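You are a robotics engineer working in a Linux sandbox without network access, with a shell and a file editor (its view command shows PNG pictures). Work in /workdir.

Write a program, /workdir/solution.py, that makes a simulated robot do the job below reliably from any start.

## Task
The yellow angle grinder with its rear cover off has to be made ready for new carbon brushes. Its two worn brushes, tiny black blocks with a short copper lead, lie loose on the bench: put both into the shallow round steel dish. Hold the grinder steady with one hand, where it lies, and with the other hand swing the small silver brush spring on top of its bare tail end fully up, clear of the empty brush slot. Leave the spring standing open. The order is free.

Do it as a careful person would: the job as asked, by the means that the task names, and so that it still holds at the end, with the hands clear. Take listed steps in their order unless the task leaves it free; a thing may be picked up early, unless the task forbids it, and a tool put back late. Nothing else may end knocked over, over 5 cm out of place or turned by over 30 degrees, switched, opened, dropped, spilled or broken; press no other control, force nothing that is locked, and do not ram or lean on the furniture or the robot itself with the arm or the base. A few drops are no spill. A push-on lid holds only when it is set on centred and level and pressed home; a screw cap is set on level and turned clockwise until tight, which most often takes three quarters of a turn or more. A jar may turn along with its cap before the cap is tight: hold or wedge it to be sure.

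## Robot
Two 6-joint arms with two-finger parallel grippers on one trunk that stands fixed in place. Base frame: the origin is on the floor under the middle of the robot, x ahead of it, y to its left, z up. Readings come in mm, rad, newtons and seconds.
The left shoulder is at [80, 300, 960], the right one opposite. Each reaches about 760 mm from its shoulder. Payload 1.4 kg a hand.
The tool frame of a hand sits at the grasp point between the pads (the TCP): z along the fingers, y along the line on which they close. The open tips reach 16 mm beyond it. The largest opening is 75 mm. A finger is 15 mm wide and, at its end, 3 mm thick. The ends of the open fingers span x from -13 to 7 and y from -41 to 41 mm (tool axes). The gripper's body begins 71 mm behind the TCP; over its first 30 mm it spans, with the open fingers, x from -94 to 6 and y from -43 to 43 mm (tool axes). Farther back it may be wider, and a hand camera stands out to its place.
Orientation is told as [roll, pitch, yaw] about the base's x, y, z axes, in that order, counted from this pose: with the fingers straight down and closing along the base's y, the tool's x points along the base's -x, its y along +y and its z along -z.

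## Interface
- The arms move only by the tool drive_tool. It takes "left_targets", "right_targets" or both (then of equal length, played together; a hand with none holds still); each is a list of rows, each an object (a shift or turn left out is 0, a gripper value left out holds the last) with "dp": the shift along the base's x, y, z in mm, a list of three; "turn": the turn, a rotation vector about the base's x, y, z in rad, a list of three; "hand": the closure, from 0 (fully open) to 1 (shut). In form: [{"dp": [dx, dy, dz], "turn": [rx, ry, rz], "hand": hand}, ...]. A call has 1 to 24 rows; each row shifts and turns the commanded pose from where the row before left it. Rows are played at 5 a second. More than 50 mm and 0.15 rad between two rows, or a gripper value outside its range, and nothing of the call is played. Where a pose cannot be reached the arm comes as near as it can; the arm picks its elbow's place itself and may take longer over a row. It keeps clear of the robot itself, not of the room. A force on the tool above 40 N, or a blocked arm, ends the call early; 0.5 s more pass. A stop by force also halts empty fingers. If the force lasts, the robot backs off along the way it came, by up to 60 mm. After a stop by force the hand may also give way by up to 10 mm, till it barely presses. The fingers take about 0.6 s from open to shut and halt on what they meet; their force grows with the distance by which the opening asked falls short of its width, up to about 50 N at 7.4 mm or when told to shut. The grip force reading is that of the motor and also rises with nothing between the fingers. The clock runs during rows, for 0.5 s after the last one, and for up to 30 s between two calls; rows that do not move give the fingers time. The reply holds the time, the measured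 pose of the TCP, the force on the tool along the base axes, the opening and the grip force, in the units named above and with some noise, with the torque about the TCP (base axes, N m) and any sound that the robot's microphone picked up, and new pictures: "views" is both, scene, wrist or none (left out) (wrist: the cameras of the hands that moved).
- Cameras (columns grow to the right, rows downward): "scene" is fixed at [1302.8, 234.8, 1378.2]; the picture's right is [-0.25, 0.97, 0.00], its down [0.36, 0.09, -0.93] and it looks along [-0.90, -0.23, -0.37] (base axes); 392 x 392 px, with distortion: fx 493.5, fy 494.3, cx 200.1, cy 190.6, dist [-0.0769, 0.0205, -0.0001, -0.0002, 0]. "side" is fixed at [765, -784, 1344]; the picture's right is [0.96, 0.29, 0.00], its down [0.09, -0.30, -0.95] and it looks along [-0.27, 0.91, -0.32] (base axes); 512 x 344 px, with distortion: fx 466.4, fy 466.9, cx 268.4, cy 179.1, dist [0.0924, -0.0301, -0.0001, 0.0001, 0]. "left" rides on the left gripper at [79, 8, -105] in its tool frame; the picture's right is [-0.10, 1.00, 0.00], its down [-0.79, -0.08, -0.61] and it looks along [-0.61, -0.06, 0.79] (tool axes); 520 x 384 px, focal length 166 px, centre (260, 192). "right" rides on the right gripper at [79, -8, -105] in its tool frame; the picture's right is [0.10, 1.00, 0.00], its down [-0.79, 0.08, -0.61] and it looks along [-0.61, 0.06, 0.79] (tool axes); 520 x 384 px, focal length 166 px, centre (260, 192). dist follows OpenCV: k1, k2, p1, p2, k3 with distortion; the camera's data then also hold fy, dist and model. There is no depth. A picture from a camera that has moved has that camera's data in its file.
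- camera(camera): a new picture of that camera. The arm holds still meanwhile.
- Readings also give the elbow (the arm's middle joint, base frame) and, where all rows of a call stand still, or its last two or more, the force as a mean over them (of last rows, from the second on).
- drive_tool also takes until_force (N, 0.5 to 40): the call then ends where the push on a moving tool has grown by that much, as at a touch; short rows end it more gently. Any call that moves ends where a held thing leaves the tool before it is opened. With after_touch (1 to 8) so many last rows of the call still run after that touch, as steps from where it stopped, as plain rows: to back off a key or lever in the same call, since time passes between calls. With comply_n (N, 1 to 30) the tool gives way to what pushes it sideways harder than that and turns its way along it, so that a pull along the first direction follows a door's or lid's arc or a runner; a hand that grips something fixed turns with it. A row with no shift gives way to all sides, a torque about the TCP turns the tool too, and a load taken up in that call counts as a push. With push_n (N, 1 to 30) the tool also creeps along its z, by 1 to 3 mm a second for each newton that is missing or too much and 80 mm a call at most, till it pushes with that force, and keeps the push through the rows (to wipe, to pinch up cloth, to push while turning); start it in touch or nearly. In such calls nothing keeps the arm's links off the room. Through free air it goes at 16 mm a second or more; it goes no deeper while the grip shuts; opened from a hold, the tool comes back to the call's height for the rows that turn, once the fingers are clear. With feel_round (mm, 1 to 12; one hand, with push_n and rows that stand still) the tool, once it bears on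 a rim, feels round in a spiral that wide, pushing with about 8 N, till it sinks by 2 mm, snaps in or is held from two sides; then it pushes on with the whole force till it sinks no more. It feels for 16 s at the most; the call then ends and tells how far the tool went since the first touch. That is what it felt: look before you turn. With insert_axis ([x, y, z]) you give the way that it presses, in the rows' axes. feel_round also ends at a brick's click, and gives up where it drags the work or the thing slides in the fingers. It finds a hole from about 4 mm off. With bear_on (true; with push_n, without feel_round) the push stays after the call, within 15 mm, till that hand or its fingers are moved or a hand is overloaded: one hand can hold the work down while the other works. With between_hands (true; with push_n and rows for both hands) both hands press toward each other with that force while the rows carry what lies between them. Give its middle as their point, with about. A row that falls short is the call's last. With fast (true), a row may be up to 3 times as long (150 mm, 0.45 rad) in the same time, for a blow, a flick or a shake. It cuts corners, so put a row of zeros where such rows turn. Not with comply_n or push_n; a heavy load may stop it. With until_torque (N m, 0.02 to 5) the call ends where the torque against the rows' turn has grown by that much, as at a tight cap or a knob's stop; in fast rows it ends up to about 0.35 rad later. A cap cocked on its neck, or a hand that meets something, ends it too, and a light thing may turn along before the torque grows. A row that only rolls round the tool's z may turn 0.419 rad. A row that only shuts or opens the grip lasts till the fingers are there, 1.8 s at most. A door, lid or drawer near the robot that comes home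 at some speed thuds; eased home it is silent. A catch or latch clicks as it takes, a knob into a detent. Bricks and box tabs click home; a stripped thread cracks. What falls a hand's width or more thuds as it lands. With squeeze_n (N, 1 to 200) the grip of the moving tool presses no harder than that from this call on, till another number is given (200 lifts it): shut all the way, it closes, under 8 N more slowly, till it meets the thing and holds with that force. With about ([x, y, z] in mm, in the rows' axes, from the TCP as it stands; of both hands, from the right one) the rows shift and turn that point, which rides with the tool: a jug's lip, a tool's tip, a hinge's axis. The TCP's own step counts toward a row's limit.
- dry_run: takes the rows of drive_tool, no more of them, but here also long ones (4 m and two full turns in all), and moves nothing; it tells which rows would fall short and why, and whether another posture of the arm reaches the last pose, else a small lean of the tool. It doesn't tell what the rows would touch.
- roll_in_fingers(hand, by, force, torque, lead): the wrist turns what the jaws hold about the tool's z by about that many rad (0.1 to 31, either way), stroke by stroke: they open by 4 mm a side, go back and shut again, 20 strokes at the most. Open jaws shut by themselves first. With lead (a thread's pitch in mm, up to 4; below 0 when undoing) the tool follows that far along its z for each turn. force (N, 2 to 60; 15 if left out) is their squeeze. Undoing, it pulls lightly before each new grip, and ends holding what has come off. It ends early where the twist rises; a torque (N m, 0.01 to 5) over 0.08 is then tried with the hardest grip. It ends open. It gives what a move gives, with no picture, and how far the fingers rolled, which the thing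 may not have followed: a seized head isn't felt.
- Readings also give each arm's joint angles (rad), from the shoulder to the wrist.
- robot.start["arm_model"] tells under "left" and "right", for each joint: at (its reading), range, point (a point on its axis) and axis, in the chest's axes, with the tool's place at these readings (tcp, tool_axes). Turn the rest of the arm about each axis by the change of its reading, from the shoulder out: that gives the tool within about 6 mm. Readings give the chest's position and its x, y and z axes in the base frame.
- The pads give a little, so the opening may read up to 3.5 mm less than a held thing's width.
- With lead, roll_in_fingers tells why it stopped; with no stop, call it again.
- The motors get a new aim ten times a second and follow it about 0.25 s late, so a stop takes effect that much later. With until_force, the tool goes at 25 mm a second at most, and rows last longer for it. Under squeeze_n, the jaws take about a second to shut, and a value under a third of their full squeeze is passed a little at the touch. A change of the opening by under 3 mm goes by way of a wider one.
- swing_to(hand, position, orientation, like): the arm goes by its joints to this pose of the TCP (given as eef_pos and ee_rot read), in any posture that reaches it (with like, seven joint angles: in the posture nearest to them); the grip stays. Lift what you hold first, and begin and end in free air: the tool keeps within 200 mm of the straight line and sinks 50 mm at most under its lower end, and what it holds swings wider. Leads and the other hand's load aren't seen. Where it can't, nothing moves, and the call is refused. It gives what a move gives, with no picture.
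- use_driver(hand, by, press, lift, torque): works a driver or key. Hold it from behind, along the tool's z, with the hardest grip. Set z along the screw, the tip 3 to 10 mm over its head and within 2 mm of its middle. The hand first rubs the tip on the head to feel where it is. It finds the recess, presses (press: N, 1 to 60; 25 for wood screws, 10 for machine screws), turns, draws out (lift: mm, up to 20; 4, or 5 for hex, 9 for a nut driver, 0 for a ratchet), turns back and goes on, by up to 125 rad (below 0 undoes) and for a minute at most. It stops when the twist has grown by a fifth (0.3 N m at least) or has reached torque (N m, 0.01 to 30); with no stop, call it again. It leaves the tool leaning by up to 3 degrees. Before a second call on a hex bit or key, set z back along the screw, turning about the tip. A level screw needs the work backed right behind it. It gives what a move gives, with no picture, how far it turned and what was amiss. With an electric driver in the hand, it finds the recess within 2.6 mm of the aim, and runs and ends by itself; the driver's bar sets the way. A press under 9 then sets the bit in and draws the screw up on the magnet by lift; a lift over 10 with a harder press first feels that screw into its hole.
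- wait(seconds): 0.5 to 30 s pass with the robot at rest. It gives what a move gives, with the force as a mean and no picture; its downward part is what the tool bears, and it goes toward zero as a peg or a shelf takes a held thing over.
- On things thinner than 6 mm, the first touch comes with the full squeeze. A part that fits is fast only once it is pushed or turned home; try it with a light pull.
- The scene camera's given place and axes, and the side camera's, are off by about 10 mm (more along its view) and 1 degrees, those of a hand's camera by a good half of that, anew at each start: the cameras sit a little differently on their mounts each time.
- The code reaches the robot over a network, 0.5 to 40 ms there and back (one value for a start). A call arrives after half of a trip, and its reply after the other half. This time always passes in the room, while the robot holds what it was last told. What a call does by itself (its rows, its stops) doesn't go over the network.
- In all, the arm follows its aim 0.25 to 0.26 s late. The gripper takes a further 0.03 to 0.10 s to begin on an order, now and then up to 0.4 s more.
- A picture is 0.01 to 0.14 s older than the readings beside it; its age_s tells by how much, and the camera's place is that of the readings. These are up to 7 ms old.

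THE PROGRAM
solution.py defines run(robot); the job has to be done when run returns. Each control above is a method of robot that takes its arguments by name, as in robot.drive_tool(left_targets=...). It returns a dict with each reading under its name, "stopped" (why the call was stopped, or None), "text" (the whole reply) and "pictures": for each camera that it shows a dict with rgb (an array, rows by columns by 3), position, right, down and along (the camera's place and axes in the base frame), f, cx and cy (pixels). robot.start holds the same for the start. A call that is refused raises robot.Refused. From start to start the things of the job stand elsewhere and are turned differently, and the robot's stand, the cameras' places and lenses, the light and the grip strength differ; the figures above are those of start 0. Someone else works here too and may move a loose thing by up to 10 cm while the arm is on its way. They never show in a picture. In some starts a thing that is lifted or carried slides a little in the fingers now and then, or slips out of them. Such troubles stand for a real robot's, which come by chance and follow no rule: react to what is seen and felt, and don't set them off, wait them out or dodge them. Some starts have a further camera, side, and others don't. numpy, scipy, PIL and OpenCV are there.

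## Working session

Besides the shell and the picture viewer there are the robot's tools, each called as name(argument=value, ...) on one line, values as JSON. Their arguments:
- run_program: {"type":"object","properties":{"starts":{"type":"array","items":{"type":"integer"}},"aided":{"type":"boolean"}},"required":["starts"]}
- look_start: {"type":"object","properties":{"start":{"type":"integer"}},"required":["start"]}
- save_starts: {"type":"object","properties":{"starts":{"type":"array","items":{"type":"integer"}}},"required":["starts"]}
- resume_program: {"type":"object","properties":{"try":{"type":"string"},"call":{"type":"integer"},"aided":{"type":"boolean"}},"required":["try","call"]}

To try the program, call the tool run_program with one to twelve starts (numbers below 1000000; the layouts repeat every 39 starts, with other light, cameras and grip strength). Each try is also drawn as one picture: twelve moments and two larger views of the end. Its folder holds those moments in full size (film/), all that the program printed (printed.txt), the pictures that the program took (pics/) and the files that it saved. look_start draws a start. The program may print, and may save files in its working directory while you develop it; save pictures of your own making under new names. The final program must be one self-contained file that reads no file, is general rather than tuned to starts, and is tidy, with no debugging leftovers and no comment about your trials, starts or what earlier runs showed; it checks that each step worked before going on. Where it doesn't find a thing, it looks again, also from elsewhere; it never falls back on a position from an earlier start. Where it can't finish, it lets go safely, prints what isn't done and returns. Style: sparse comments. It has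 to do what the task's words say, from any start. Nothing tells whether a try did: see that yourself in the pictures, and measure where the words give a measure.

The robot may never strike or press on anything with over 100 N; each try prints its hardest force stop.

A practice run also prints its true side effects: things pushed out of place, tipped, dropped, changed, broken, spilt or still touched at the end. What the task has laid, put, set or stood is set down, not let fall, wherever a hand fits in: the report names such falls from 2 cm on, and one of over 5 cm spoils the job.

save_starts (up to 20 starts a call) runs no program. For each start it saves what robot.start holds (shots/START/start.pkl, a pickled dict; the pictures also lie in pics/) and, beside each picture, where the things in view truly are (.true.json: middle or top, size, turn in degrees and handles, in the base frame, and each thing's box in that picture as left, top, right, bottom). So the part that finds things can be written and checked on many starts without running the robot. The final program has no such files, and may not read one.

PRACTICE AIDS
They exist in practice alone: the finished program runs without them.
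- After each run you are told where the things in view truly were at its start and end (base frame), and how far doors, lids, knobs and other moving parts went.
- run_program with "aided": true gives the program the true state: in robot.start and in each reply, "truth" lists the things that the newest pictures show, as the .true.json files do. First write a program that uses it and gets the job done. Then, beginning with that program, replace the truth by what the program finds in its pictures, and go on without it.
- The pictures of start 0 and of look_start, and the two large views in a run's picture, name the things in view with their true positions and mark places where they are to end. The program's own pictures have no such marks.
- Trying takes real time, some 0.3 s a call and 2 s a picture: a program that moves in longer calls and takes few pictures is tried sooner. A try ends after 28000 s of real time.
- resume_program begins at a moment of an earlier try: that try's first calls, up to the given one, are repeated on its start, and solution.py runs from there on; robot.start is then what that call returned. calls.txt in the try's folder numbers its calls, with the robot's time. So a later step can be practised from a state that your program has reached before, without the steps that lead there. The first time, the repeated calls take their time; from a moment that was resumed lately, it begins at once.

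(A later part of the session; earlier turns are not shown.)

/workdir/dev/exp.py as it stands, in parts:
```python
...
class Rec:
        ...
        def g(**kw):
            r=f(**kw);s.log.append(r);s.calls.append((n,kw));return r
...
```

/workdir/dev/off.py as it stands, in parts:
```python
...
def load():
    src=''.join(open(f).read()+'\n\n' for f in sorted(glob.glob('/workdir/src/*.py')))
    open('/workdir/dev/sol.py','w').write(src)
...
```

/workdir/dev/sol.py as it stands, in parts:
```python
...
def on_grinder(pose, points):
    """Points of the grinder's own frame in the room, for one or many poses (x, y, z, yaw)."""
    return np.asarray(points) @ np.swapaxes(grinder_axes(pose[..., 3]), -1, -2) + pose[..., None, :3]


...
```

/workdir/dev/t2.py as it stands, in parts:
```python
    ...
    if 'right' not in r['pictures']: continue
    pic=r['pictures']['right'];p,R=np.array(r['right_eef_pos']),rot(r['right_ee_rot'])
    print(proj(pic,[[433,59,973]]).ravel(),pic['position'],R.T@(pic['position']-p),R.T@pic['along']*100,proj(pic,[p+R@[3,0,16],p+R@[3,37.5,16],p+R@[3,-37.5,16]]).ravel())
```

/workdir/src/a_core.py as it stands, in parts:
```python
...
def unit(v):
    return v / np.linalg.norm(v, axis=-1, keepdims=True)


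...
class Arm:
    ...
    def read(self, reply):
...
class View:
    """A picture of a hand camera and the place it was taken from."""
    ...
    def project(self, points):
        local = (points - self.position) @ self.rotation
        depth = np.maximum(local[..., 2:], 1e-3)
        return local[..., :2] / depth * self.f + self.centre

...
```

```bash
cd /workdir && cat src/b_room.py src/c_find.py
```

```text
# ---------------------------------------------------------------- the bench

def sweep_planes(views, area, heights):
    """For each cell the height at which the pictures agree best, and how well they agree there."""
    scores = []
    for height in heights:
        total, squares, count, count_squares = np.zeros((4,) + area.shape, np.float32)
        for view in views:
            image, seen = view.on_plane(view.light, area, height)
            steepness = np.clip(1.5 - area.distance(view.position) / max(view.position[2] - height, 1) / 2, 0, 1)
            weight = cv2.erode(seen.astype(np.uint8), np.ones((7, 7))) * steepness.astype(np.float32)
            detail = area.blur(image, 1.6) - area.blur(image, 6)
            detail *= weight / np.sqrt(area.blur(detail ** 2, 6) + 1e-5)
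            total += detail
            squares += detail ** 2
            count += weight
            count_squares += weight ** 2
        scores.append(area.blur(total ** 2 - squares, 5) / (area.blur(count ** 2 - count_squares, 5) + 1.5))
    scores = np.array(scores)
    best = scores.argmax(0).clip(1, len(heights) - 2)
    below, peak, above = (np.take_along_axis(scores, best[None] + k, 0)[0] for k in (-1, 0, 1))
    between = (above - below) / np.maximum(4 * peak - 2 * above - 2 * below, 1e-6)
    agreement = np.where(scores.max(0) > peak, 0, peak - scores.min(0).clip(0))
    return heights[best] + between.clip(-1, 1) * (heights[1] - heights[0]), agreement


def fit_bench(views, area, heights):
    """The height of the bench in the middle of the area, and its slope."""
    relief, score = sweep_planes(views, area, heights)
    sure = score > 0.25
    if sure.mean() < 0.03:
        raise Failure("the bench is not to be seen")
    relief, design = relief[sure], np.c_[np.ones(sure.sum()), area.xy[sure] - area.xy.mean((0, 1))]
    votes = [(np.abs(relief - height) < 5).sum() for height in heights]
    plane = np.array([heights[np.argmax(votes)], 0, 0])
    for scale in (6, 5, 4, 3, 2, 2, 1.5, 1.5, 1, 1, 1):
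        weight = 1 / (1 + ((design @ plane - relief) / scale) ** 2)
        plane = np.linalg.lstsq(design * weight[:, None], relief * weight, rcond=None)[0]
    return plane[0], plane[1:]


def hand_spheres(arm, opening):
    """Spheres that cover the hand (tool frame: x, y, z, radius); the first four are the fingertips."""
    finger = np.array([[3, 1.5, 13, 2.5], [-3, 1.5, 12, 2.5], [2, 3, 2, 5], [-7, 3, 0, 5], [2, 4, -14, 6], [-20, 4, -14, 7],
                       [2, 7, -35, 9], [-22, 7, -35, 9], [-44, 7, -35, 9], [0, 9, -60, 11], [-35, 9, -60, 11], [-72, 9, -60, 12]])
    fingers = ((finger + [0, opening / 2, 0, 0])[:, None] * [[1, 1, 1, 1], [1, -1, 1, 1]]).reshape(-1, 4)
    camera = arm.lens()[0]
    rest = [[-44, 0, -125, 40], [*arm.wrist_in_tool, 42], [*camera, 14], [*(camera - [30, 0, 5]), 10]]
    return np.vstack([fingers, grid([-74, -44, -14], [-24, 0, 24], [-90], [22]), rest])


class Room:
    """What stands on the bench, and how far the hands are from it."""

    STEP, LEVELS = 4.0, 44

    def __init__(self, views, bench, dish, grinder):
        self.bench, self.dish, self.grinder = bench, dish, grinder
        self.area = Area(*WORKSPACE, self.STEP)
        fine = Area(*WORKSPACE, self.STEP / 2)
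        relief, score = sweep_planes(views, fine, bench + np.arange(-8, 104, 4.0))
        relief = np.where(score > 0.25, relief - bench, 0)
        patches = ndimage.label((relief > 5) & (ndimage.morphological_gradient(relief, 3) < 5))[0]
        solid = ndimage.binary_dilation((patches > 0) & (np.bincount(patches.ravel())[patches] > 35))
        relief = ndimage.maximum_filter(np.where(solid, relief, 0), 2)[::2, ::2][:self.area.shape[0], :self.area.shape[1]]
        yellow = blend(views, lambda v: v.yellow, self.area, bench + 45) > 0.65
        relief = np.maximum(relief, 70 * ndimage.binary_opening(yellow, iterations=3))
        tops = np.dstack([self.area.xy, bench + relief])
        modelled = (self.area.distance(dish) < DISH_RADIUS + 14) | (self.from_grinder(tops) < 22)
        self.relief = np.where(modelled, 0, relief)
        free = self.relief[..., None] < 4 + self.STEP * np.arange(self.LEVELS)
        self.distance = ndimage.distance_transform_edt(free, self.STEP).astype(np.float32)

    def from_grinder(self, points):
        local = (points - self.grinder[:3]) @ grinder_axes(self.grinder[3]) - GRINDER_AXIS
        x, y, z = np.moveaxis(local, -1, 0)
        distances = [np.maximum(np.hypot(x, z) - radius, np.maximum(a - y, y - b))
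                     for a, b, radius in ((-80, 0, 25), (0, 100, 33), (100, 205, 41))]
        return np.min(distances + [np.maximum(np.hypot(x, y - 175) - 64, z + 18)], 0)

    def from_dish(self, points):
        radius, height = np.linalg.norm(points[..., :2] - self.dish[:2], axis=-1), points[..., 2] - self.bench
        wall = np.interp(height, [0, DISH_HEIGHT], [DISH_RADIUS - 14, DISH_RADIUS])
        return np.hypot(np.abs(radius - wall), np.maximum(height - DISH_HEIGHT, 0)) - 2

    def from_clutter(self, points):
        cells = (points - [*self.area.corner, self.bench + 4]) / self.STEP
        return ndimage.map_coordinates(self.distance, np.moveaxis(cells, -1, 0), order=1, mode="nearest")

    def gaps(self, points):
        return np.min([self.from_grinder(points), self.from_dish(points), self.from_clutter(points)], 0)
# ------------------------------------------------------------ finding things

def climb(score, best, steps, rounds=8, tries=150):
    """Maximise a score, which takes many guesses at once, by ever smaller random steps."""
    rng = np.random.default_rng(0)
    for k in range(rounds):
        guesses = np.vstack([best, best + rng.normal(size=(tries, len(best))) * steps * 0.65 ** k])
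        scores = score(guesses)
        best = guesses[scores.argmax()]
    return best, scores.max()


def peaks(image, area, spacing, count):
    """The cells of the highest local maxima."""
    cells = np.argwhere(image == ndimage.maximum_filter(image, int(spacing / area.step) | 1))
    return [tuple(c) for c in cells[np.argsort(-image[tuple(cells.T)])[:count]]]


def blend(views, image, area, height, prior=0.1, treat=lambda plane: plane):
    """The mean of the views' images on a level plane; near and steep views count most."""
    total, weights = 0, prior
    for view in views:
        plane, seen = view.on_plane(image(view), area, height)
        drop = max(view.position[2] - height, 1)
        distance = np.hypot(area.distance(view.position), drop)
        weight = cv2.erode(seen.astype(np.uint8), np.ones((5, 5))) * drop / distance * (200 / distance) ** 2
        total, weights = total + treat(plane) * weight, weights + weight
    return total / weights


def find_dish(views, area, bench):
    """The middle of the dish's rim, and the share of the rim that shows as an edge."""
    def edges(plane):
        across, along = np.gradient(area.blur(plane, 1.5), area.step)
        slope = across + 1j * along
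        return slope ** 2 / (area.blur(np.abs(slope) ** 2, 3) + 1e-4)

    reach = (DISH_RADIUS + 6) // area.step * area.step
    offset = Area([-reach] * 2, [reach] * 2, area.step).xy @ [1, 1j]
    ring = np.exp(-(np.abs(offset) - DISH_RADIUS) ** 2 / 8)
    ring = ring * np.exp(-2j * np.angle(offset)) / ring.sum()
    best = (None, 0)
    for height in bench + DISH_HEIGHT + np.arange(-4, 5, 2):
        score = signal.fftconvolve(blend(views, lambda v: v.light, area, height, treat=edges), ring, "same").real
        if score.max() > best[1]:
            best = np.r_[area.xy.reshape(-1, 2)[score.argmax()], height], score.max()
    return best


def grinder_axes(yaw):
    return Rotation.from_euler("ZX", np.stack([yaw, np.full_like(yaw, GRINDER_TILT)], -1)).as_matrix()


def on_grinder(pose, points):
    """Points of the grinder's own frame in the room, for one or many poses (x, y, z, yaw)."""
    return np.asarray(points) @ np.swapaxes(grinder_axes(pose[..., 3]), -1, -2) + pose[..., None, :3]


def body_score(views, poses, gap):
    """How well the yellow in the pictures ends at the outline that the grinder's body would have."""
    y, inner, outer = BODY_SECTIONS.T
    middles = on_grinder(poses, np.outer(np.r_[y, BODY_END], [0, 1, 0]) + GRINDER_AXIS)
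    axis, total, weights = grinder_axes(poses[:, 3])[:, None, :, 1], 0, 1.0
    for view in views:
        side = np.cross(axis, view.position - middles)
        distance, side = np.linalg.norm(side, axis=-1, keepdims=True), unit(side)
        facing, pairs = np.cross(side, axis), []
        for radius, end in ((inner - gap, -gap), (outer + gap, gap)):
            cosine = np.minimum(radius[:, None] / distance[:, :-1], 1)
            near = middles[:, :-1] + radius[:, None] * cosine * facing[:, :-1]
            wide = radius[:, None] * np.sqrt(1 - cosine ** 2) * side[:, :-1]
            flange = middles[:, -1:] + end * axis + 35 * facing[:, -1:] + np.c_[[-15, -5, 5, 15]] * side[:, -1:]
            pairs.append(np.hstack([near + wide, near - wide, flange]))
        yellow, seen = view.sample(np.array(pairs), view.yellow)
        weight = seen.all(0) * (200 / np.linalg.norm(pairs[0] - view.position, axis=-1)) ** 2
        total, weights = total + weight * (yellow[0] - yellow[1]), weights + weight
    return (total / weights).mean(1)


def find_grinder(views, area, bench):
    """The pose of the grinder by its yellow body, and how well it fits."""
    yellow = area.blur(blend(views, lambda v: v.yellow, area, bench + 55), 15)
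    fits = []
    for cell in peaks(yellow, area, 80, 4):
        along, yaw = grid([20, 50, 80, 110], np.arange(-np.pi, np.pi, 0.2)).T
        guesses = np.c_[np.r_[area.xy[cell], bench + POST_HEIGHT] - along[:, None] * heading(yaw + np.pi / 2), yaw]
        for guess in guesses[np.argsort(-body_score(views, guesses, 14))[:4]]:
            fits.append(climb(lambda poses: body_score(views, poses, 10), guess, [12, 12, 0, 0.12], 4, 60))
    pose = max(fits, key=lambda fit: fit[1])[0]
    return climb(lambda poses: body_score(views, poses, 2.5), pose, [4, 4, 2, 0.04])


def tail_score(views, poses, patches):
    """How well the red in the pictures correlates with that of patches on the tail."""
    points = [grid(np.arange(x0, x1, 1.2), np.arange(y0, y1, 1.2), [z], [red]) for x0, x1, y0, y1, z, red in patches]
    points, expected = np.hsplit(np.vstack(points), [3])
    total = 0
    for view in views:
        red, seen = view.sample(on_grinder(poses, points), np.sqrt(view.rgb[..., 0], dtype=np.float32))
        count = seen.sum(1, keepdims=True) + 1e-6
        a, b = (seen * (v - (v * seen).sum(1, keepdims=True) / count) for v in (red, expected.T))
        total = total + (a * b).sum(1) / np.sqrt((a * a).sum(1) * (b * b).sum(1) + 1e-6) * seen.mean(1)
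    return total / len(views)


def fit_tail(views, pose, doubt=5.0):
    """The grinder's pose from close pictures of its brush holder, and how well the holder fits."""
    pose = climb(lambda poses: tail_score(views, poses, TAIL_PATCHES), pose, [doubt, doubt, 2, 0], 5, 400)[0]
    return climb(lambda poses: tail_score(views, poses, HOLDER_PATCHES), pose, [0.8, 0.8, 0.8, 0], 6)


def spring_angle(views, pose):
    """How far the spring stands open, by the silver line of its arm, and how clearly that line shows."""
    angles = np.radians(np.arange(-6.0, 87))
    out, across = heading(SPRING_SHUT + angles)[:, None], heading(SPRING_SHUT + angles + np.pi / 2)[:, None]
    line, total = out * np.c_[np.arange(4.5, SPRING_LENGTH, 0.7)] + SPRING_LEVEL * UP, 0
    for view in views:
        own = climb(lambda poses: tail_score([view], poses, HOLDER_PATCHES), pose, [0.7, 0.7, 0, 0], 5, 60)[0]
        (middle, *beside), seen = view.sample(on_grinder(own, np.array([line + k * across for k in (0, -1.6, 1.6)])),
                                              np.log(view.rgb[..., 2] + np.float32(25)))
        total = total + (seen.all(0) * (middle - np.max(beside, 0))).mean(1)
    return angles[total.argmax()], total.max() / len(views)
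```

```bash
cd /workdir && cat src/d_rig.py src/e_job.py
```

```text
# ------------------------------------------------------------ moving the arms

class Rig:
    """Moves the arms in the calibrated frame and takes their pictures."""

    EASE = np.array([1, 0.2, 1, 1.5, 1, 0]) ** 2
    SLACK = np.radians([0.15, 0, 0.05, 0.15, 0.15, 0])

    def __init__(self, robot):
        self.robot = robot
        self.right, self.left = Arm(robot.start, "right"), Arm(robot.start, "left")
        self.survey = Survey([self.right, self.left])
        self.reply, self.room = robot.start, None
        self.rng = np.random.default_rng(0)

    def other(self, arm):
        return self.left if arm is self.right else self.right

    def drive(self, arm, aims, opening=None, rest=1, **options):
        """Play a path of motor angles; return whether it ran to its end."""
        poses = [arm.forward(q)[:2] for q in [arm.aim, *aims]]
        rows = [{"dp": (b[0] - a[0]).tolist(), "turn": turn_vector(b[1] @ a[1].T).tolist()}
                for a, b in zip(poses, poses[1:])]
        rows += [{"dp": [0, 0, 0]} for _ in range(rest)]
        if opening is not None:
            rows[0]["hand"] = float(np.clip(1 - opening / MAX_OPENING, 0, 1))
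        for k in range(0, len(rows), 24):
            self.reply = self.robot.drive_tool(**{arm.name + "_targets": rows[k:k + 24]}, **options)
            self.right.read(self.reply)
            self.left.read(self.reply)
            if self.reply["stopped"] or "out of reach" in self.reply["text"]:
                arm.aim = arm.q.copy()
                return False
        if len(aims):
            arm.aim = np.array(aims[-1])
        return True

    def sweep(self, arm, *stations, step=35.0, **options):
        """Go through these motor angles along straight lines in joint space, in rows of at most that step."""
        aims = [arm.aim]
        for q in stations:
            for n in range(1, 400):
                leg = np.linspace(aims[-1], q, n + 1)
                poses = [arm.forward(a)[:2] for a in leg]
                if all(np.linalg.norm(b[0] - a[0]) < step and np.linalg.norm(turn_vector(b[1] @ a[1].T)) < 0.13
                       for a, b in zip(poses, poses[1:])):
                    break
            aims.extend(leg[1:])
        return self.drive(arm, aims[1:], **options)

    def clearances(self, arm, position, rotation, opening):
        """For each tool pose and each sphere of the hand and forearm, its gap to the things and to the bench."""
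        def spheres(of, at, axes, width):
            hand = hand_spheres(of, width)
            wrist = at + axes @ of.wrist_in_tool
            forearm = wrist[..., None, :] + np.c_[[50, 110]] * unit(of.points[1] + 60 * UP - wrist)[..., None, :]
            centres = at[..., None, :] + hand[:, :3] @ np.swapaxes(axes, -1, -2)
            return np.concatenate([centres, forearm], -2), np.r_[hand[:, 3], 36, 36]

        centres, radii = spheres(arm, position, rotation, opening)
        partner = self.other(arm)
        gaps = self.room.gaps(centres)
        for centre, radius in zip(*spheres(partner, *partner.pose(), partner.opening)):
            if radius > 8:
                gaps = np.minimum(gaps, np.linalg.norm(centres - centre, axis=-1) - radius - 5)
        return gaps - radii, centres[..., 2] - self.room.bench - radii

    def clearance(self, arm, position, rotation, opening=MAX_OPENING):
        return np.minimum(*self.clearances(arm, position, rotation, opening)).min(-1)

    def travel(self, arm, q, **options):
        """Go to these motor angles, up and over whatever is in the way."""
        def gap(a, b):
            poses = [arm.pose(x) for x in np.linspace(a, b, 2 + int(np.abs(a - b).max() / 0.04))]
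            return self.clearance(arm, *map(np.array, zip(*poses)), max(arm.opening, options.get("opening") or 0)).min()

        rise = -arm.signs[1] * np.eye(6)[1]
        ends = [next((x + k * rise for k in np.arange(0, 0.3, 0.02) if gap(x + k * rise, x + k * rise) > 22), x)
                for x in (arm.aim, q)]
        routes = [(ends[0] + k * rise, ends[1] + k * rise) for k in np.arange(0, 0.5, 0.04)]
        route = next((r for r in routes if gap(*r) > 20), None)
        if route is None:
            raise Failure("there is no free way for the %s arm" % arm.name)
        if np.array_equal(route[1], q):
            return self.sweep(arm, *route, **{"rest": 2, **options})
        return self.sweep(arm, *route, **{**options, "rest": 0}) and self.sweep(arm, q, **{"step": 14, "rest": 2, **options})

    def glide(self, arm, position, rotation, step=8.0, **options):
        """Go to a nearby pose along a straight line; the arm stops a few millimetres short."""
        start, axes = arm.pose()
        shares = np.linspace(0, 1, 2 + int(np.linalg.norm(position - start) / step))[1:]
        swing = turn_vector(rotation @ axes.T)
        aims, margins = zip(*(arm.inverse(start + s * (position - start), turn(s * swing) @ axes) for s in shares))
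        return min(margins) > -0.02 and self.sweep(arm, *aims, **{"rest": 2, **options})

    def nudge(self, arm, shift, point, **options):
        """Shift a point of the tool a little, sparing the joints that stick most."""
        position, rotation, points, axes = arm.forward(arm.true_angles(arm.q))
        jacobian = np.cross(axes, position + rotation @ point - points).T
        change = 0.7 * self.EASE * (jacobian.T @ np.linalg.solve(jacobian * self.EASE @ jacobian.T + 300 * np.eye(3), shift))
        way = np.sign(change) * (np.abs(change) > np.radians(0.08))
        slack = np.clip(self.SLACK - way * (arm.aim - arm.q), 0, np.radians(0.3))
        return self.sweep(arm, arm.aim + change + way * slack, step=6, **options)

    def settle(self, arm, target, point, tolerance=1.0):
        """Bring a point of the tool onto a nearby target; return how far off it stays."""
        for _ in range(12):
            error = target - arm.locate(point)
            size = np.linalg.norm(error)
            if size < tolerance or not self.nudge(arm, error * min(1, 8 / size), point):
                break
        return np.linalg.norm(target - arm.locate(point))

    def look(self, arm):
        view = View(arm, self.robot.camera(camera=arm.name)["pictures"][arm.name])
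        self.survey.add(view)
        return view

    def vantage(self, arm, target, directions, distances, extent, steepness=0.6, bias=np.zeros(3)):
        """Motor angles for a close, open view of the target from a direction unlike the given ones."""
        n, rng = 12000, self.rng
        elevation = np.arcsin(rng.uniform(np.sin(steepness), 1, n))[:, None]
        direction = heading(rng.uniform(-np.pi, np.pi, n)) * np.cos(elevation) + UP * np.sin(elevation)
        distance = rng.uniform(*distances, n)
        rotation = attitude(arm.azimuth(target) + rng.uniform(-1.2, 1.2, n), rng.uniform(0, 1.5, n), rng.uniform(-2, 2, n))
        place, lens = arm.lens()
        position = target + direction * distance[:, None] - rotation @ place
        q, margin = arm.inverse(position, rotation)
        local = -np.einsum("ni,nij->nj", direction, rotation @ lens)
        depth = np.maximum(local[:, 2], 0.01)
        pixels = local[:, :2] / depth[:, None] * arm.focal + arm.centre
        room_in_picture = ndimage.distance_transform_edt(np.pad(arm.free_mask(arm.opening), 1))
        room_in_picture = ndimage.map_coordinates(room_in_picture, pixels.T[::-1] + 1, order=0)
        good = np.nonzero((margin > 0.04) & (room_in_picture > extent * arm.focal / distance / depth ** 1.5))[0]
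        good = good[self.clearance(arm, position[good], rotation[good], arm.opening) > 18]
        sight = target + direction[good, None] * np.c_[np.arange(24, 100, 6)]
        good = good[self.room.gaps(sight).min(1) > 2]
        if not len(good):
            return None, None
        novelty = np.min([np.linalg.norm(direction - d, axis=1) for d in directions] + [np.full(n, 0.65)], 0)
        cost = np.log(distance * depth ** 0.5) - 2.5 * novelty + 0.08 * np.abs(q - arm.q).max(1) - direction @ bias
        best = good[cost[good].argmin()]
        return arm.inverse(position[best], rotation[best])[0], direction[best]

    def inspect(self, arm, target, count, distances=(90, 260), extent=30, **preferences):
        """Take pictures of the target from several sides."""
        views, directions = [], []
        for _ in range(count):
            q, direction = self.vantage(arm, target, directions, distances, extent, **preferences)
            if q is not None and self.travel(arm, q):
                views.append(self.look(arm))
                directions.append(direction)
        self.survey.solve()
        return views
# ------------------------------------------------------------------ the job

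def plan_hold(rig, arm, grinder):
    """A pose of the open hand astride the gear head, with its camera toward the tail."""
    along, about, side = grid(np.arange(0, 0.75, 0.05), np.arange(-0.6, 0.61, 0.03), [-1, 1]).T
    tilt = Rotation.from_euler("YX", np.c_[about, -along]).as_matrix()
    rotation = grinder_axes(grinder[3]) @ tilt @ attitude(np.pi / 2, 0)
    position = np.broadcast_to(on_grinder(grinder, [HEAD_GRIP])[0], (len(along), 3))
    margin = np.minimum(arm.inverse(position, rotation)[1], arm.inverse(position - 45 * rotation[..., 2], rotation)[1])
    gaps = np.minimum(*rig.clearances(arm, position, rotation, MAX_OPENING))[:, FINGER_SPHERES:].min(1)
    cost = np.abs(about) + 0.3 * np.abs(along - 0.4) - 2 * np.minimum(margin, 0.1)
    cost[(margin < 0.02) | (gaps < 8)] = np.inf
    if np.isinf(cost.min()):
        raise Failure("the gear head is out of reach")
    print("hold", along[cost.argmin()], about[cost.argmin()], margin[cost.argmin()], gaps[cost.argmin()])
    return position[0], rotation[cost.argmin()]


def hold_grinder(rig, arm):
    room = rig.room
    views = rig.inspect(arm, on_grinder(room.grinder, [[-5, 80, 0]])[0], 3, (110, 260), 55, steepness=0.9)
    room.grinder, fit = climb(lambda poses: body_score(views, poses, 2.5), room.grinder, [4, 4, 1, 0.04])
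    print("body", room.grinder, fit, [v.support for v in views])
    position, rotation = plan_hold(rig, arm, room.grinder)
    above = position - 50 * rotation[:, 2]
    rig.travel(arm, arm.inverse(above, rotation)[0])
    print(rig.settle(arm, above, np.zeros(3), 1.5))
    rig.glide(arm, position, rotation)
    print(arm.pose()[0] - position, arm.force)
    print(rig.settle(arm, position, np.zeros(3), 2))
    rig.drive(arm, [], opening=0, rest=7, squeeze_n=20)
    print(arm.pose()[0] - position, arm.force, arm.opening, rig.reply[arm.name + "_finger_force"], rig.reply["stopped"])


def plan_push(rig, arm, grinder):
    """Tool axes that lay one fingertip's edge flat across the spring's way, and the middle of that edge."""
    bearing, lean, side = grid(np.arange(0.2, 0.7, 0.05), np.arange(0.1, 1.2, 0.05), [-1, 1]).T
    rotation = grinder_axes(grinder[3]) @ attitude(bearing, lean, side * np.pi / 2) @ turn([0, 0.09, 0])
    edge = np.outer(side, [0, -PUSH_OPENING / 2, 0]) + [0, 0, 14.8]
    cost = lean + 1.5 * bearing
    for point in on_grinder(grinder, [[-12, -10, 15], [12, -9, 0]]):
        position = point - np.einsum("nij,nj->ni", rotation, edge)
        q, margin = arm.inverse(position, rotation)
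        gaps = np.minimum(*rig.clearances(arm, position, rotation, PUSH_OPENING))[:, FINGER_SPHERES:].min(1)
        cost[(margin < 0.04) | (q[:, 2] < 0.7) | (gaps < 6)] = np.inf
    if np.isinf(cost.min()):
        raise Failure("the spring is out of reach")
    print("push", bearing[cost.argmin()], lean[cost.argmin()], side[cost.argmin()], gaps[cost.argmin()])
    return rotation[cost.argmin()], edge[cost.argmin()]


def push_spring(rig, arm, angle, beyond, raised):
    """Sweep a fingertip over the brush holder, against the spring's tab; return whether it got through."""
    room = rig.room
    rotation, edge = plan_push(rig, arm, room.grinder)
    heel = edge + [0, 2.8 * np.sign(edge[1]), 0]

    def at(*point):
        return on_grinder(room.grinder, [point])[0]

    def where(point=edge):
        return (arm.locate(point) - room.grinder[:3]) @ grinder_axes(room.grinder[3])

    def approach(*point, **options):
        rig.glide(arm, at(*point) - rotation @ edge, rotation, **options)

    rig.travel(arm, arm.inverse(at(-10, -24, 22) - rotation @ edge, rotation)[0], opening=PUSH_OPENING)
    view = rig.look(arm)
    old = room.grinder
    room.grinder, fit = climb(lambda poses: tail_score([view], poses, TAIL_PATCHES), room.grinder, [2, 2, 0, 0], 7, 200)
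    print("sight", room.grinder - old, fit)
    sight = at(-5, -10, HOLDER_TOP) - view.position

    approach(-4, 18, 20)
    rig.settle(arm, at(-4, 18, 18), edge, 2)
    approach(-4, 18, BODY_TOP - 15, step=4)
    surprise = where(heel)[2] - BODY_TOP
    print("touch", where(heel), arm.force)
    approach(-4, 18, 28)
    up = grinder_axes(room.grinder[3])[:, 2]
    room.grinder = room.grinder + np.r_[sight * surprise / (sight @ up), 0]

    slant = (edge - heel) @ rotation.T @ up
    level = (HOLDER_TOP + slant + TAB_TOP - 1) / 2 + raised
    start, end = (SPRING_LENGTH * np.cos(SPRING_SHUT + a) for a in (angle, SPRING_SWING))
    approach(start - 4.5, -10, 14)
    approach(start - 4.5, -10, level + 1, step=4)
    print("start", level, rig.settle(arm, at(start - 4.5, -10, level), edge), where())
    farthest, stalled = -np.inf, 0
    for _ in range(60):
        x, y, z = where()
        print('%.1f,%.1f,%.1f:%s' % (x, y, z, TRUTH()), end=' ')
        if x > end + beyond - 0.5 or stalled > 3:
            break
        ahead = 0 if abs(z - level) > 1.2 else min(2, end + beyond + 0.5 - x)
        farthest, stalled = (x, 0) if x > farthest + 0.4 else (farthest, stalled + (ahead > 0))
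        rig.nudge(arm, at(x + ahead, -10, level) - arm.locate(edge), edge)
    approach(x - 1, y, 30)
    return stalled <= 3
```

```bash
cd /workdir && cat dev/exp.py solution.py dev/off.py; cat dev/t22.py
```

```text
import sys,pickle,glob
sys.path.insert(0,'/workdir/dev')
from off import *
class Rec:
    def __init__(s,robot):
        s.r=robot;s.start=robot.start;s.Refused=robot.Refused;s.log=[robot.start];s.calls=[None]
    def __getattr__(s,n):
        f=getattr(s.r,n)
        def g(**kw):
            r=f(**kw);s.log.append(r);s.calls.append((n,kw));return r
        return g
    def save(s): pickle.dump(s.log,open('log.pkl','wb'));pickle.dump(s.calls,open('calls.pkl','wb'))
def thing(r,n):
    for t in r.get('truth',[]):
        if t['name']==n:return t
def lift(g):
    for a in(g.right,g.left):
        y=a.position[1];x=a.position[0]
        for p,l in(([x,y,980],.1),([x,y,1030],.3),([x+30,y,1120],.8)):
            if p[2]>a.position[2]: g.sweep(a,a.inverse(np.array(p,float),attitude(0,l))[0],rest=0)
def go(g,a,p,R,**kw):
    q,m=a.inverse(np.array(p,float),R)
    if m<0: print('unreach',p,m);return False
    return g.sweep(a,q,**kw)
LOOKS=[(0.3,350,1120,-.7,1.3,-1.0),(0.1,470,1100,.6,.6,-1.2),(0.1,510,1110,.3,.6,-1.5),(0,660,1120,.5,1.3,-1.1),(0.5,540,1110,-.2,.8,-1.5),(0.45,500,1100,0,.7,0),(0.4,510,1120,-.6,.7,1.3),(0.7,510,1120,-.3,1.2,1.5),(0,380,1110,.6,.7,1.5)]
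def first(g):
    lift(g)
    for a,sg in((g.left,-1),(g.right,1)):
        for az,r,z,yaw,lean,roll in LOOKS if sg>0 else [LOOKS[k] for k in(0,1,4,5,6,8)]:
            p=a.points[0]*[1,1,0]+r*heading(sg*az)+[0,0,z]
            if go(g,a,p,attitude(sg*(az+yaw),lean,sg*roll),rest=2): g.look(a)
def calibrate(S):
    S.solve(12,10)
    for a in S.arms:S.sight_fingers(a)
    S.solve(2)
    h,sl=fit_bench(S.views,Area((350,-450),(850,450),3),np.arange(840,1000,4.))
    for k in range(2):
        h,sl=fit_bench(S.views,Area((350,-450),(850,450),2),h+np.arange(-14,15,2.))
        if k==0:S.level(sl);S.solve(4)
    return h,sl
def plane_fit(LM):
    P=LM[(abs(LM[:,2]-915)<30)&(LM[:,0]>300)&(LM[:,0]<950)&(abs(LM[:,1])<600)]
    h,e=np.histogram(P[:,2],np.arange(880,950,3));c=np.array([0,0,e[h.argmax()]+1.5]);A=np.c_[P[:,0]-600,P[:,1],np.ones(len(P))]
    for s in(6,4,3,2,1.5,1,1):
        w=1/(1+((A@c-P[:,2])/s)**2);c=np.linalg.lstsq(A*w[:,None],P[:,2]*w,rcond=None)[0]
    return c,(abs(A@c-P[:,2])<2).sum()
def dump(g,name='state.pkl'):
    r,s=g.robot,g.survey.sift;g.robot=g.survey.sift=None;pickle.dump(g,open(name,'wb'));g.robot,g.survey.sift=r,s
def undump(f,robot):
    g=pickle.load(open(f,'rb'));g.robot=robot;g.survey.sift=Survey([g.right]).sift;return g
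def truths(s):
    import json;T={}
    for f in glob.glob('/workdir/shots/%d/pics/*.true.json'%(s%39)):
        d=json.load(open(f));d=d if isinstance(d,list) else d.get('things',d)
        for t in d: T[t['name']]=t
    return T
SETS=(1,10,14,34,38,6,13,19)
def state(s,run='013'): return pickle.load(open('/workdir/runs/%s_start%d/state.pkl'%(run,s),'rb'))

def furnish(g):
    W=g.survey.views
    dish,sd=find_dish(W,Area(*WORKSPACE,2),g.bench);gr,sg=find_grinder(W,Area(*WORKSPACE,5),g.bench)
    g.room=Room(W,g.bench,dish,gr);print('dish',dish,sd,'grinder',gr,sg)
def upgrade(g):
    for a in(g.right,g.left):
        v=[v for v in g.survey.views if v.arm is a][0];a.focal,a.centre,a.picture_shape=v.f,v.centre,v.rgb.shape[:2]
    g.rng=np.random.default_rng(0);return g
def spring(rec):
    for r in rec.log[::-1]:
        t=thing(r,'upper brush spring')
        if t: return t['now']
def local(g,p): return (p-g.room.grinder[:3])@grinder_axes(g.room.grinder[3])
import sys,os;sys.path.insert(0,'/workdir/dev')
from exp import *
import sol
def run(robot):
    rec=Rec(robot)
    def TR():
        rec.camera(camera='right');return spring(rec)
    sol.TRUTH=TR
    g=Rig(rec);first(g);g.bench,sl=calibrate(g.survey);furnish(g);a=g.right
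    def tail(n):
        W=g.inspect(a,on_grinder(g.room.grinder,[[-4,-8,0]])[0],n,(60,200),25,bias=np.array([0,-.4,.3]));return W
    g.tail=tail(3);g.room.grinder,sc=fit_tail(g.tail,g.room.grinder);print(g.room.grinder,sc,[v.support for v in g.tail],spring_angle(g.tail,g.room.grinder));G=g.room.grinder
    g.travel(a,a.inverse(G[:3]+[-60,-120,110],attitude(.6,.7))[0])
    hold_grinder(g,g.left);g.room.grinder=G
    print('call',len(rec.log)-1);dump(g)
    push_spring(g,a,0,0,0)
    g.tail2=tail(2);an,c=spring_angle(g.tail2,fit_tail(g.tail2,g.room.grinder,2)[0]);print(np.degrees(an),c,spring(rec))
    rec.save();dump(g,'state2.pkl')
import sys,pickle,time,glob,numpy as np
np.set_printoptions(precision=2,suppress=True,linewidth=200)
def load():
    src=''.join(open(f).read()+'\n\n' for f in sorted(glob.glob('/workdir/src/*.py')))
    open('/workdir/dev/sol.py','w').write(src)
load()
sys.path.insert(0,'/workdir/dev')
from sol import *
def replay(run,pick=None,rounds=12):
    L=pickle.load(open(run+'/log.pkl','rb'));st=L[0]
    arms={h:Arm(st,h) for h in('right','left')};S=Survey(list(arms.values()));k=0
    for r in L[1:]:
        for h,a in arms.items():
            if h+'_eef_pos' in r: a.read(r)
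            if h in r['pictures']:
                if pick is None or k in pick: S.add(View(a,r['pictures'][h]));S.views[-1].r=r
                k+=1
    S.solve(rounds,10)
    return st,arms,S
from t21 import *
def prep(v):
    c=np.log(v.rgb+np.float32(10))-np.log(cv2.medianBlur(v.rgb,41)+np.float32(10))
    v.brass=c@np.float32([.9,.7,-.9]);v.carbon=c@np.float32([-1.2,-.4,.6]);v.c=c
def ring(m,A,r,k):
    S=np.array([ndimage.shift(m,np.round(r*heading(a)[:2]/A.step),order=0,mode='nearest') for a in np.arange(12)*np.pi/6]);return np.sort(S,0)[-k]
def cands(W,A,bench):
    T=np.full(A.shape,-9.);H=T*0
    for h in range(2,17,2):
        V,w=stack(W,[v.brass for v in W],A,bench+h);m=A.blur((V.clip(-.3,1.)*w).sum(0)/(w.sum(0)+.2),1.)
        t=m-ring(m,A,8,1).clip(0);H[t>T]=h;T=np.maximum(T,t)
    V,w=stack(W,[v.carbon for v in W],A,bench+2);m=A.blur((V.clip(-.1,.8)*w).sum(0)/(w.sum(0)+.2),1.5);B=m-ring(m,A,11,2).clip(0)
    V,w=stack(W,[abs(v.c).mean(2) for v in W],A,bench);busy=(V*w).sum(0)/(w.sum(0)+.01)
    out=[]
    for i,j in np.argwhere((T==ndimage.maximum_filter(T,15))&(T>.04)):
        d=A.distance(A.xy[i,j]);b=np.where(d<14,B,-9);k=np.unravel_index(b.argmax(),b.shape)
        out.append((np.sqrt(T[i,j]*max(b[k],0)),T[i,j],b[k],H[i,j],np.percentile(busy[(d>15)&(d<30)],60),*A.xy[k],w.sum(0)[k]))
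    return np.array(sorted(out,reverse=True))
if __name__=='__main__':
  for s in SETS:
    g=state(s);T=truths(s);A=Area((300,-520),(860,300),1.25);W=[v for v in g.survey.views if v.arm is g.right]
    for v in W:prep(v)
    t=time.time();C=cands(W,A,g.bench);print(s,time.time()-t,[T[n+' carbon brush']['centre'][:2] for n in('used','worn')],np.degrees(np.sqrt(np.diag(np.linalg.inv(g.survey.learnt)))[[0,18]]));print(C[:6])
```

```bash
cd /workdir && ls runs/020_start13 runs/020_start13/film; cat runs/020_start13/printed.txt; echo; cat runs/020_start1/printed.txt; echo; cat runs/020_start10/printed.txt; cat shots/13/pics/000_side.true.json | head -80
```

```text
runs/020_start13:
calls.pkl
calls.txt
film
film.png
log.pkl
pics
printed.txt
solution.py
state.pkl
state2.pkl

runs/020_start13/film:
00_0s.png
01_14s.png
02_27s.png
03_42s.png
04_55s.png
05_85s.png
06_96s.png
07_111s.png
08_129s.png
09_144s.png
10_159s.png
11_180s.png
dish [716.    80.   962.58] 0.5617718822874718 grinder [585.27 118.05 978.61  -0.02] 0.4423549748111368
[590.64 120.14 973.53  -0.02] 0.9258975545292206 [103, 111, 54] (np.float64(0.10471975511965978), np.float32(0.3701477))
body [589.03 120.2  974.95   0.01] 0.5375170216184585 [137, 153, 126]
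hold 0.4 -0.3899999999999998 0.10159771207766632 24.24655241295325
1.3725897003729148
[-0.66  3.21  7.67] [ 0.3 -0.1  1.5]
1.2492722867431703
[-3.13  0.56 -1.82] [-6.3 -0.9 -0.5] 58.4 17.1 None
call 62
push 0.2 0.8000000000000002 1.0 48.745395950546
sight [ 0.05 -2.65  0.    0.  ] 0.8946604988820099
touch [-0.74 21.32  5.74] [4.6 3.1 2.9]
start 0.7542985272593323 0.982776999603601 [-10.16 -10.48   0.59]
-10.2,-10.5,0.6:0.0 -9.9,-10.6,0.5:0.0 -10.0,-10.5,0.6:0.0 -9.6,-10.6,0.6:0.0 -8.9,-10.7,0.5:0.0 -7.6,-10.7,0.6:0.0 -6.3,-10.4,0.5:0.0 -6.2,-10.5,0.7:0.0 -4.4,-9.7,1.2:0.0 -4.2,-9.9,1.1:0.0 -1.6,-9.7,1.3:0.0 -1.5,-9.7,1.1:0.0 -1.4,-9.7,1.1:0.0 0.3,-9.7,1.5:0.0 0.9,-9.7,1.5:0.0 7.2,-6.0,7.8:0.0 9.4,-8.6,5.5:0.9 19.0 0.10677305 0.3

dish [668.    36.   959.88] 0.7034091962597653 grinder [542.58  72.93 973.6    0.02] 0.5465917041872236
[540.64  71.68 973.46   0.02] 0.9362286612483436 [45, 48, 165] (np.float64(0.12217304763960307), np.float32(0.30639657))
body [545.71  74.67 973.19   0.08] 0.5520939601045044 [159, 204, 190]
hold 0.4 -0.20999999999999963 0.12188932191004875 24.740263537671893
0.4257752409728161
[-0.29  2.98  1.88] [2.4 1.7 1.6]
1.006540402050228
[ 1.82  1.05 -0.38] [1.4 0.3 2.1] 55.5 17.1 None
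call 63
push 0.2 0.5000000000000001 1.0 57.18558242754587
sight [-0.86  0.28  0.    0.  ] 0.9272875423827963
touch [-2.24 19.87  6.  ] [5.  3.7 5.3]
start 0.4211957540458845 0.6985723122898878 [ -9.88 -10.39   0.58]
-9.9,-10.4,0.6:0.0 -9.1,-9.3,1.0:0.0 -9.1,-9.2,0.8:0.0 -9.0,-9.3,1.1:0.0 -8.8,-9.4,0.8:0.0 -6.9,-9.0,1.4:0.0 -6.4,-9.0,1.4:0.0 -5.0,-9.0,0.9:2.6 -4.9,-9.1,0.9:2.6 -4.7,-9.1,0.8:2.7 -4.6,-9.1,0.8:2.8 -3.2,-10.9,0.8:9.1 -2.4,-10.9,0.8:14.2 1.6,-10.6,1.4:37.6 3.9,-9.3,2.5:52.7 4.8,-9.2,2.8:59.6 5.5,-9.3,1.0:69.3 6.1,-9.6,0.8:80.0 8.2,-10.9,1.1:80.0 79.0 0.600578 80.0

dish [522.    86.   961.56] 0.832926993455294 grinder [376.12 128.67 974.47   0.06] 0.45892422973423197
[374.12 124.9  974.87   0.06] 0.8539989369032787 [62, 15, 53] (np.float64(0.15707963267948966), np.float32(0.6344745))
body [374.26 128.35 973.97   0.04] 0.5527268189082905 [196, 209, 100]
hold 0.4 -0.02999999999999947 0.0993053618696842 24.939472021334865
0.6955359062830463
[-0.35  3.47 -2.05] [4.1 2.  0.5]
1.7910446662749266
[-0.65 -0.4  -1.59] [-0.9  0.8 -1. ] 54.4 17.3 None
call 56
push 0.39999999999999997 0.20000000000000004 1.0 67.09860469019105
sight [-0.57  0.96  0.    0.  ] 0.8723335290551127
touch [-6.11 15.26  7.7 ] [3.5 1.8 6.1]
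start 0.028137063113085725 0.7718223206454615 [-8.92 -9.92 -0.63]
-8.9,-9.9,-0.6:0.0 -8.2,-10.8,-0.6:0.0 -7.5,-10.1,-0.4:0.0 -7.0,-10.5,-0.3:0.0 -4.6,-10.1,0.7:1.4 -4.5,-10.1,0.6:1.4 -4.3,-10.3,0.6:1.6 -4.0,-10.3,-0.6:3.0 -4.0,-10.4,-0.7:3.1 -3.4,-10.3,-0.5:5.9 -3.4,-10.3,-0.6:6.1 -1.6,-11.0,-0.7:16.2 -0.9,-11.6,-0.5:21.8 3.1,-10.6,0.2:48.8 6.8,-8.2,1.6:80.0 7.9,-8.4,1.5:80.0 78.0 0.88357735 80.0
{"time_s": 0.0, "things": [{"name": "worn carbon brush", "centre": [709.0, -41.0, 927.0], "size": [14.0, 6.0, 15.0], "yaw": 149.0, "tilt": 0, "foot_top_z": [920.0, 935.0], "box": [313, 287, 321, 299]}, {"name": "steel parts dish", "centre": [715.0, 80.0, 941.0], "size": [150.0, 146.0, 42.0], "yaw": -90.0, "tilt": 0, "foot_top_z": [920.0, 962.0], "box": [295, 229, 374, 276]}, {"name": "used carbon brush", "centre": [700.0, -76.0, 927.0], "size": [14.0, 6.0, 16.0], "yaw": -90.0, "tilt": 90, "foot_top_z": [920.0, 934.0], "box": [305, 299, 310, 308]}, {"name": "angle grinder", "centre": [581.0, 182.0, 959.0], "size": [76.0, 66.0, 279.0], "yaw": 0.0, "tilt": 99, "foot_top_z": [905.0, 1013.0], "box": [253, 178, 308, 258]}, {"name": "worn grinding disc", "centre": [580.0, 298.0, 938.0], "size": [115.0, 115.0, 3.0], "yaw": -90.0, "tilt": 171, "foot_top_z": [927.0, 949.0], "box": [305, 198, 314, 203]}, {"name": "disc guard", "centre": [590.0, 269.0, 940.0], "handles": [[642.0, 298.0, 938.0]], "moves": "turns", "axis": [0.01, -0.15, 0.99], "pivot": [580.0, 296.0, 948.0], "now": -0.0, "shut_open": [-40.0, 40.0], "box": [268, 203, 320, 224]}, {"name": "rear cover", "centre": [580.0, -241.0, 950.0], "size": [72.0, 65.0, 117.0], "yaw": 1.0, "tilt": 95, "foot_top_z": [913.0, 987.0], "box": [166, 290, 233, 359]}, {"name": "spindle lock button", "centre": [570.0, 257.0, 1002.0], "moves": "slides",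 "axis": [-0.01, 0.15, -0.99], "now": -0.0, "shut_open": [0.0, 4.0], "box": [282, 185, 290, 190]}, {"name": "solder spool", "centre": [559.0, 442.0, 938.0], "size": [56.0, 62.0, 36.0], "yaw": -90.0, "tilt": 0, "foot_top_z": [920.0, 956.0], "box": [299, 179, 312, 196]}, {"name": "grinder switch", "centre": [615.0, 171.0, 963.0], "handles": [[620.0, 176.0, 964.0]], "moves": "slides", "axis": [-0.01, 0.99, 0.15], "now": -0.0, "shut_open": [0.0, 12.0], "box": [293, 215, 300, 225]}, {"name": "cross-head screwdriver", "centre": [569.0, -63.0, 928.0], "size": [207.0, 27.0, 24.0], "yaw": -66.0, "tilt": 13, "foot_top_z": [908.0, 948.0], "box": [229, 259, 246, 320]}, {"name": "grinder cord", "centre": [679.0, -331.0, 929.0], "corners": [[842.0, -528.0, 924.0], [591.0, 47.0, 938.0], [591.0, 47.0, 938.0], [612.0, -540.0, 924.0]], "top_z": 944.0, "box": [224, 252, 340, 358]}, {"name": "tape lock slider", "centre": [649.0, 434.0, 937.0], "moves": "slides", "axis": [-0.05, 1.0, 0.0], "now": 0.0, "shut_open": [0.0, 6.0]}, {"name": "tape hook", "centre": [653.0, 448.0, 937.0], "moves": "slides", "axis": [-0.05, 1.0, 0.0], "now": -0.0, "shut_open": [0.0, 48.0]}, {"name": "tape measure", "centre": [685.0, 431.0, 937.0], "size": [68.0, 66.0, 34.0], "yaw": -87.0, "tilt": 0, "foot_top_z": [920.0, 954.0], "box": [331, 186, 359, 206]}, {"name": "blue lead", "centre": [740.0, 316.0, 921.0], "size": [74.0, 15.0, 3.0], "yaw": -76.0, "tilt": 0, "foot_top_z": [920.0, 923.0]}]}
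```

```bash
cd /workdir && ls runs/020_start13/pics | tail -70 | tr '\n' ' '; sed -n 60,140p runs/020_start13/calls.txt | cut -c1-150; cat dev/t25.py dev/t33.py | head -60
```

```text
024_right.json 024_right.png 027_right.json 027_right.png 029_right.json 029_right.png 031_right.json 031_right.png 034_right.json 034_right.png 036_right.json 036_right.png 039_right.json 039_right.png 041_right.json 041_right.png 044_right.json 044_right.png 049_right.json 049_right.png 051_right.json 051_right.png 054_right.json 054_right.png 060_left.json 060_left.png 062_left.json 062_left.png 065_left.json 065_left.png 081_right.json 081_right.png 098_right.json 098_right.png 100_right.json 100_right.png 102_right.json 102_right.png 104_right.json 104_right.png 107_right.json 107_right.png 109_right.json 109_right.png 111_right.json 111_right.png 113_right.json 113_right.png 115_right.json 115_right.png 117_right.json 117_right.png 119_right.json 119_right.png 122_right.json 122_right.png 124_right.json 124_right.png 126_right.json 126_right.png 128_right.json 128_right.png 130_right.json 130_right.png 132_right.json 132_right.png 138_right.json 138_right.png 141_right.json 141_right.png 60 120.0 s drive_tool
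61 120.9 s drive_tool
62 124.0 s drive_tool
63 128.7 s drive_tool
64 130.0 s drive_tool
65 130.1 s camera
66 132.6 s drive_tool
67 133.8 s drive_tool
68 134.7 s drive_tool
69 135.6 s drive_tool
70 136.6 s drive_tool
71 138.9 s drive_tool
72 140.4 s drive_tool
73 142.4 s drive_tool
74 143.5 s drive_tool
75 144.5 s drive_tool
76 145.4 s drive_tool
77 146.3 s drive_tool
78 147.3 s drive_tool
79 148.2 s drive_tool
80 148.2 s camera
81 149.2 s drive_tool
82 149.2 s camera
83 150.1 s drive_tool
84 150.1 s camera
85 151.1 s drive_tool
86 151.1 s camera
87 152.0 s drive_tool
88 152.1 s camera
89 153.5 s drive_tool
90 153.5 s camera
91 154.6 s drive_tool
92 154.6 s camera
93 155.5 s drive_tool
94 155.5 s camera
95 156.5 s drive_tool
96 156.5 s camera
97 157.4 s drive_tool
98 157.5 s camera
99 158.4 s drive_tool
100 158.4 s camera
101 159.4 s drive_tool
102 159.4 s camera
103 160.3 s drive_tool
104 160.3 s camera
105 161.8 s drive_tool
106 161.8 s camera
107 162.8 s drive_tool
108 162.8 s camera
109 164.0 s drive_tool
110 164.0 s camera
111 165.0 s drive_tool
112 165.0 s camera
113 166.7 s drive_tool
114 172.3 s drive_tool
115 174.9 s drive_tool
116 176.6 s drive_tool
117 176.6 s camera
118 179.1 s drive_tool
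119 180.4 s drive_tool
120 180.4 s camera
from t21 import *
if __name__=="__main__": g=state(1);T=truths(1);G=np.array(T['angle grinder']['centre'])+[6,-66,14]+[3,6,0]
if __name__=="__main__": pose=np.r_[G,0.01]
def crop(v,c,half=150,n=700):
    z=unit(c-v.position);x=unit(np.cross(z,UP));y=np.cross(z,x);t=np.linspace(-half,half,n)
    P=c+t[None,:,None]*x+t[:,None,None]*y
    im=cv2.remap(v.rgb,v.project(P).astype(np.float32),None,cv2.INTER_CUBIC)[:,:,::-1].copy()
    def pr(Q):
        d=Q-v.position;d=d/(d@z)[:,None]*np.linalg.norm(c-v.position);return (np.c_[d@x,d@y]+half)/(2*half)*n
    return im,pr
if __name__=='__main__':
  ims=[]
  for i in (1,3,4,11):
    v=g.survey.views[i];im,pr=crop(v,on_grinder(pose,[[-5,80,-20]])[0])
    for y,r in((10,33),(60,33),(100,33),(120,40),(140,40),(160,30),(185,30),(210,30)):
        a=np.linspace(-1.7,1.7,15);
        for p in pr(on_grinder(pose,round_body(y+0*a,r,a))): cv2.circle(im,tuple(p.astype(int)),1,(255,0,255),-1)
    ims.append(im)
  cv2.imwrite('m1.png',np.vstack([np.hstack(ims[:2]),np.hstack(ims[2:])]))
from exp import *
def top(v,pose,z=-2.8,x=(-22,14),y=(8,-28),st=.1):
    ys,xs=np.arange(y[0],y[1],-st),np.arange(*x,st);xy=grid(ys,xs)
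    P=on_grinder(pose,np.c_[xy[:,1],xy[:,0],np.full(len(xy),z)]).reshape(len(ys),-1,3)
    im=cv2.remap(v.rgb,v.project(P).astype(np.float32),None,cv2.INTER_CUBIC)[:,:,::-1].copy()
    def mark(p,c,world=False):
        o=(v.position-pose[:3])@grinder_axes(pose[3]);p=np.array(p,float)
        if world:p=(p-pose[:3])@grinder_axes(pose[3])
        q=o+(p-o)*(z-o[2])/(p[2]-o[2]);cv2.circle(im,(int((q[0]-x[0])/st),int((y[0]-q[1])/st)),2,c,-1)
    return im,mark
if __name__=='__main__':
  rows=[];rng=np.random.default_rng(1)
  for s in(1,10,13,6):
    g=state(s,'014');W=g.close['tail'];t=time.time();pose,sc=fit_tail(W,g.room.grinder);print(s,pose-[0,0,g.bench,0],sc,tail_score(W,pose[None],TAIL_PATCHES),time.time()-t)
    for k in range(4):
        p2,s2=fit_tail(W,g.room.grinder+rng.normal(size=4)*[4,4,2,.03]);print('   ',p2-pose,'%.2f'%s2)
    ims=[]
    for v in W:
        im,mark=top(v,pose)
        for p in([0,0,0],[-4.8,-8.9,3.3],[-11.1,-1.2,-4.1],[-9.5,-5.3,-2.8],[0,-16.4,-2.8],[-16,0,-4.3],[-19,-20,-4.3],[6,-15,-4.3],[9,-15,-4.3]):mark(p,(0,255,0))
        ims.append(im)
    rows.append(np.vstack(ims))
  cv2.imwrite('m1.png',np.hstack(rows))
```

```bash
cd /workdir/dev && cat > t40.py <<'E'
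from exp import *
import sys
run=sys.argv[1]
L=pickle.load(open(run+'/log.pkl','rb'));g=pickle.load(open(run+'/state2.pkl','rb'));a=g.right
G=g.room.grinder;c=on_grinder(G,[[-3,-6,0]])[0]
ims=[]
lo,hi=int(sys.argv[2]),int(sys.argv[3])
for i,r in enumerate(L):
    if i==0: continue
    if 'right_eef_pos' in r: a.read(r)
    if lo<=i<=hi and 'right' in r['pictures']:
        v=View(a,r['pictures']['right'])
        z=unit(c-v.position);x=unit(np.cross(z,UP));y=np.cross(z,x);t=np.linspace(-28,28,380)
        P=c+t[None,:,None]*x+t[:,None,None]*y
        im=cv2.remap(v.rgb,v.project(P).astype(np.float32),None,cv2.INTER_CUBIC)[:,:,::-1].copy()
        im=(255*(im/255.)**.7).astype(np.uint8)
        cv2.putText(im,str(i),(5,20),0,.6,(0,255,0),1);ims.append(im)
print(len(ims))
ims=[ims[k] for k in np.linspace(0,len(ims)-1,min(12,len(ims))).round().astype(int)]
while len(ims)%4: ims.append(ims[0]*0)
cv2.imwrite('m1.png',np.vstack([np.hstack(ims[k:k+4]) for k in range(0,len(ims),4)]))
E
python t40.py /workdir/runs/020_start13 65 113
```

```text
18
```

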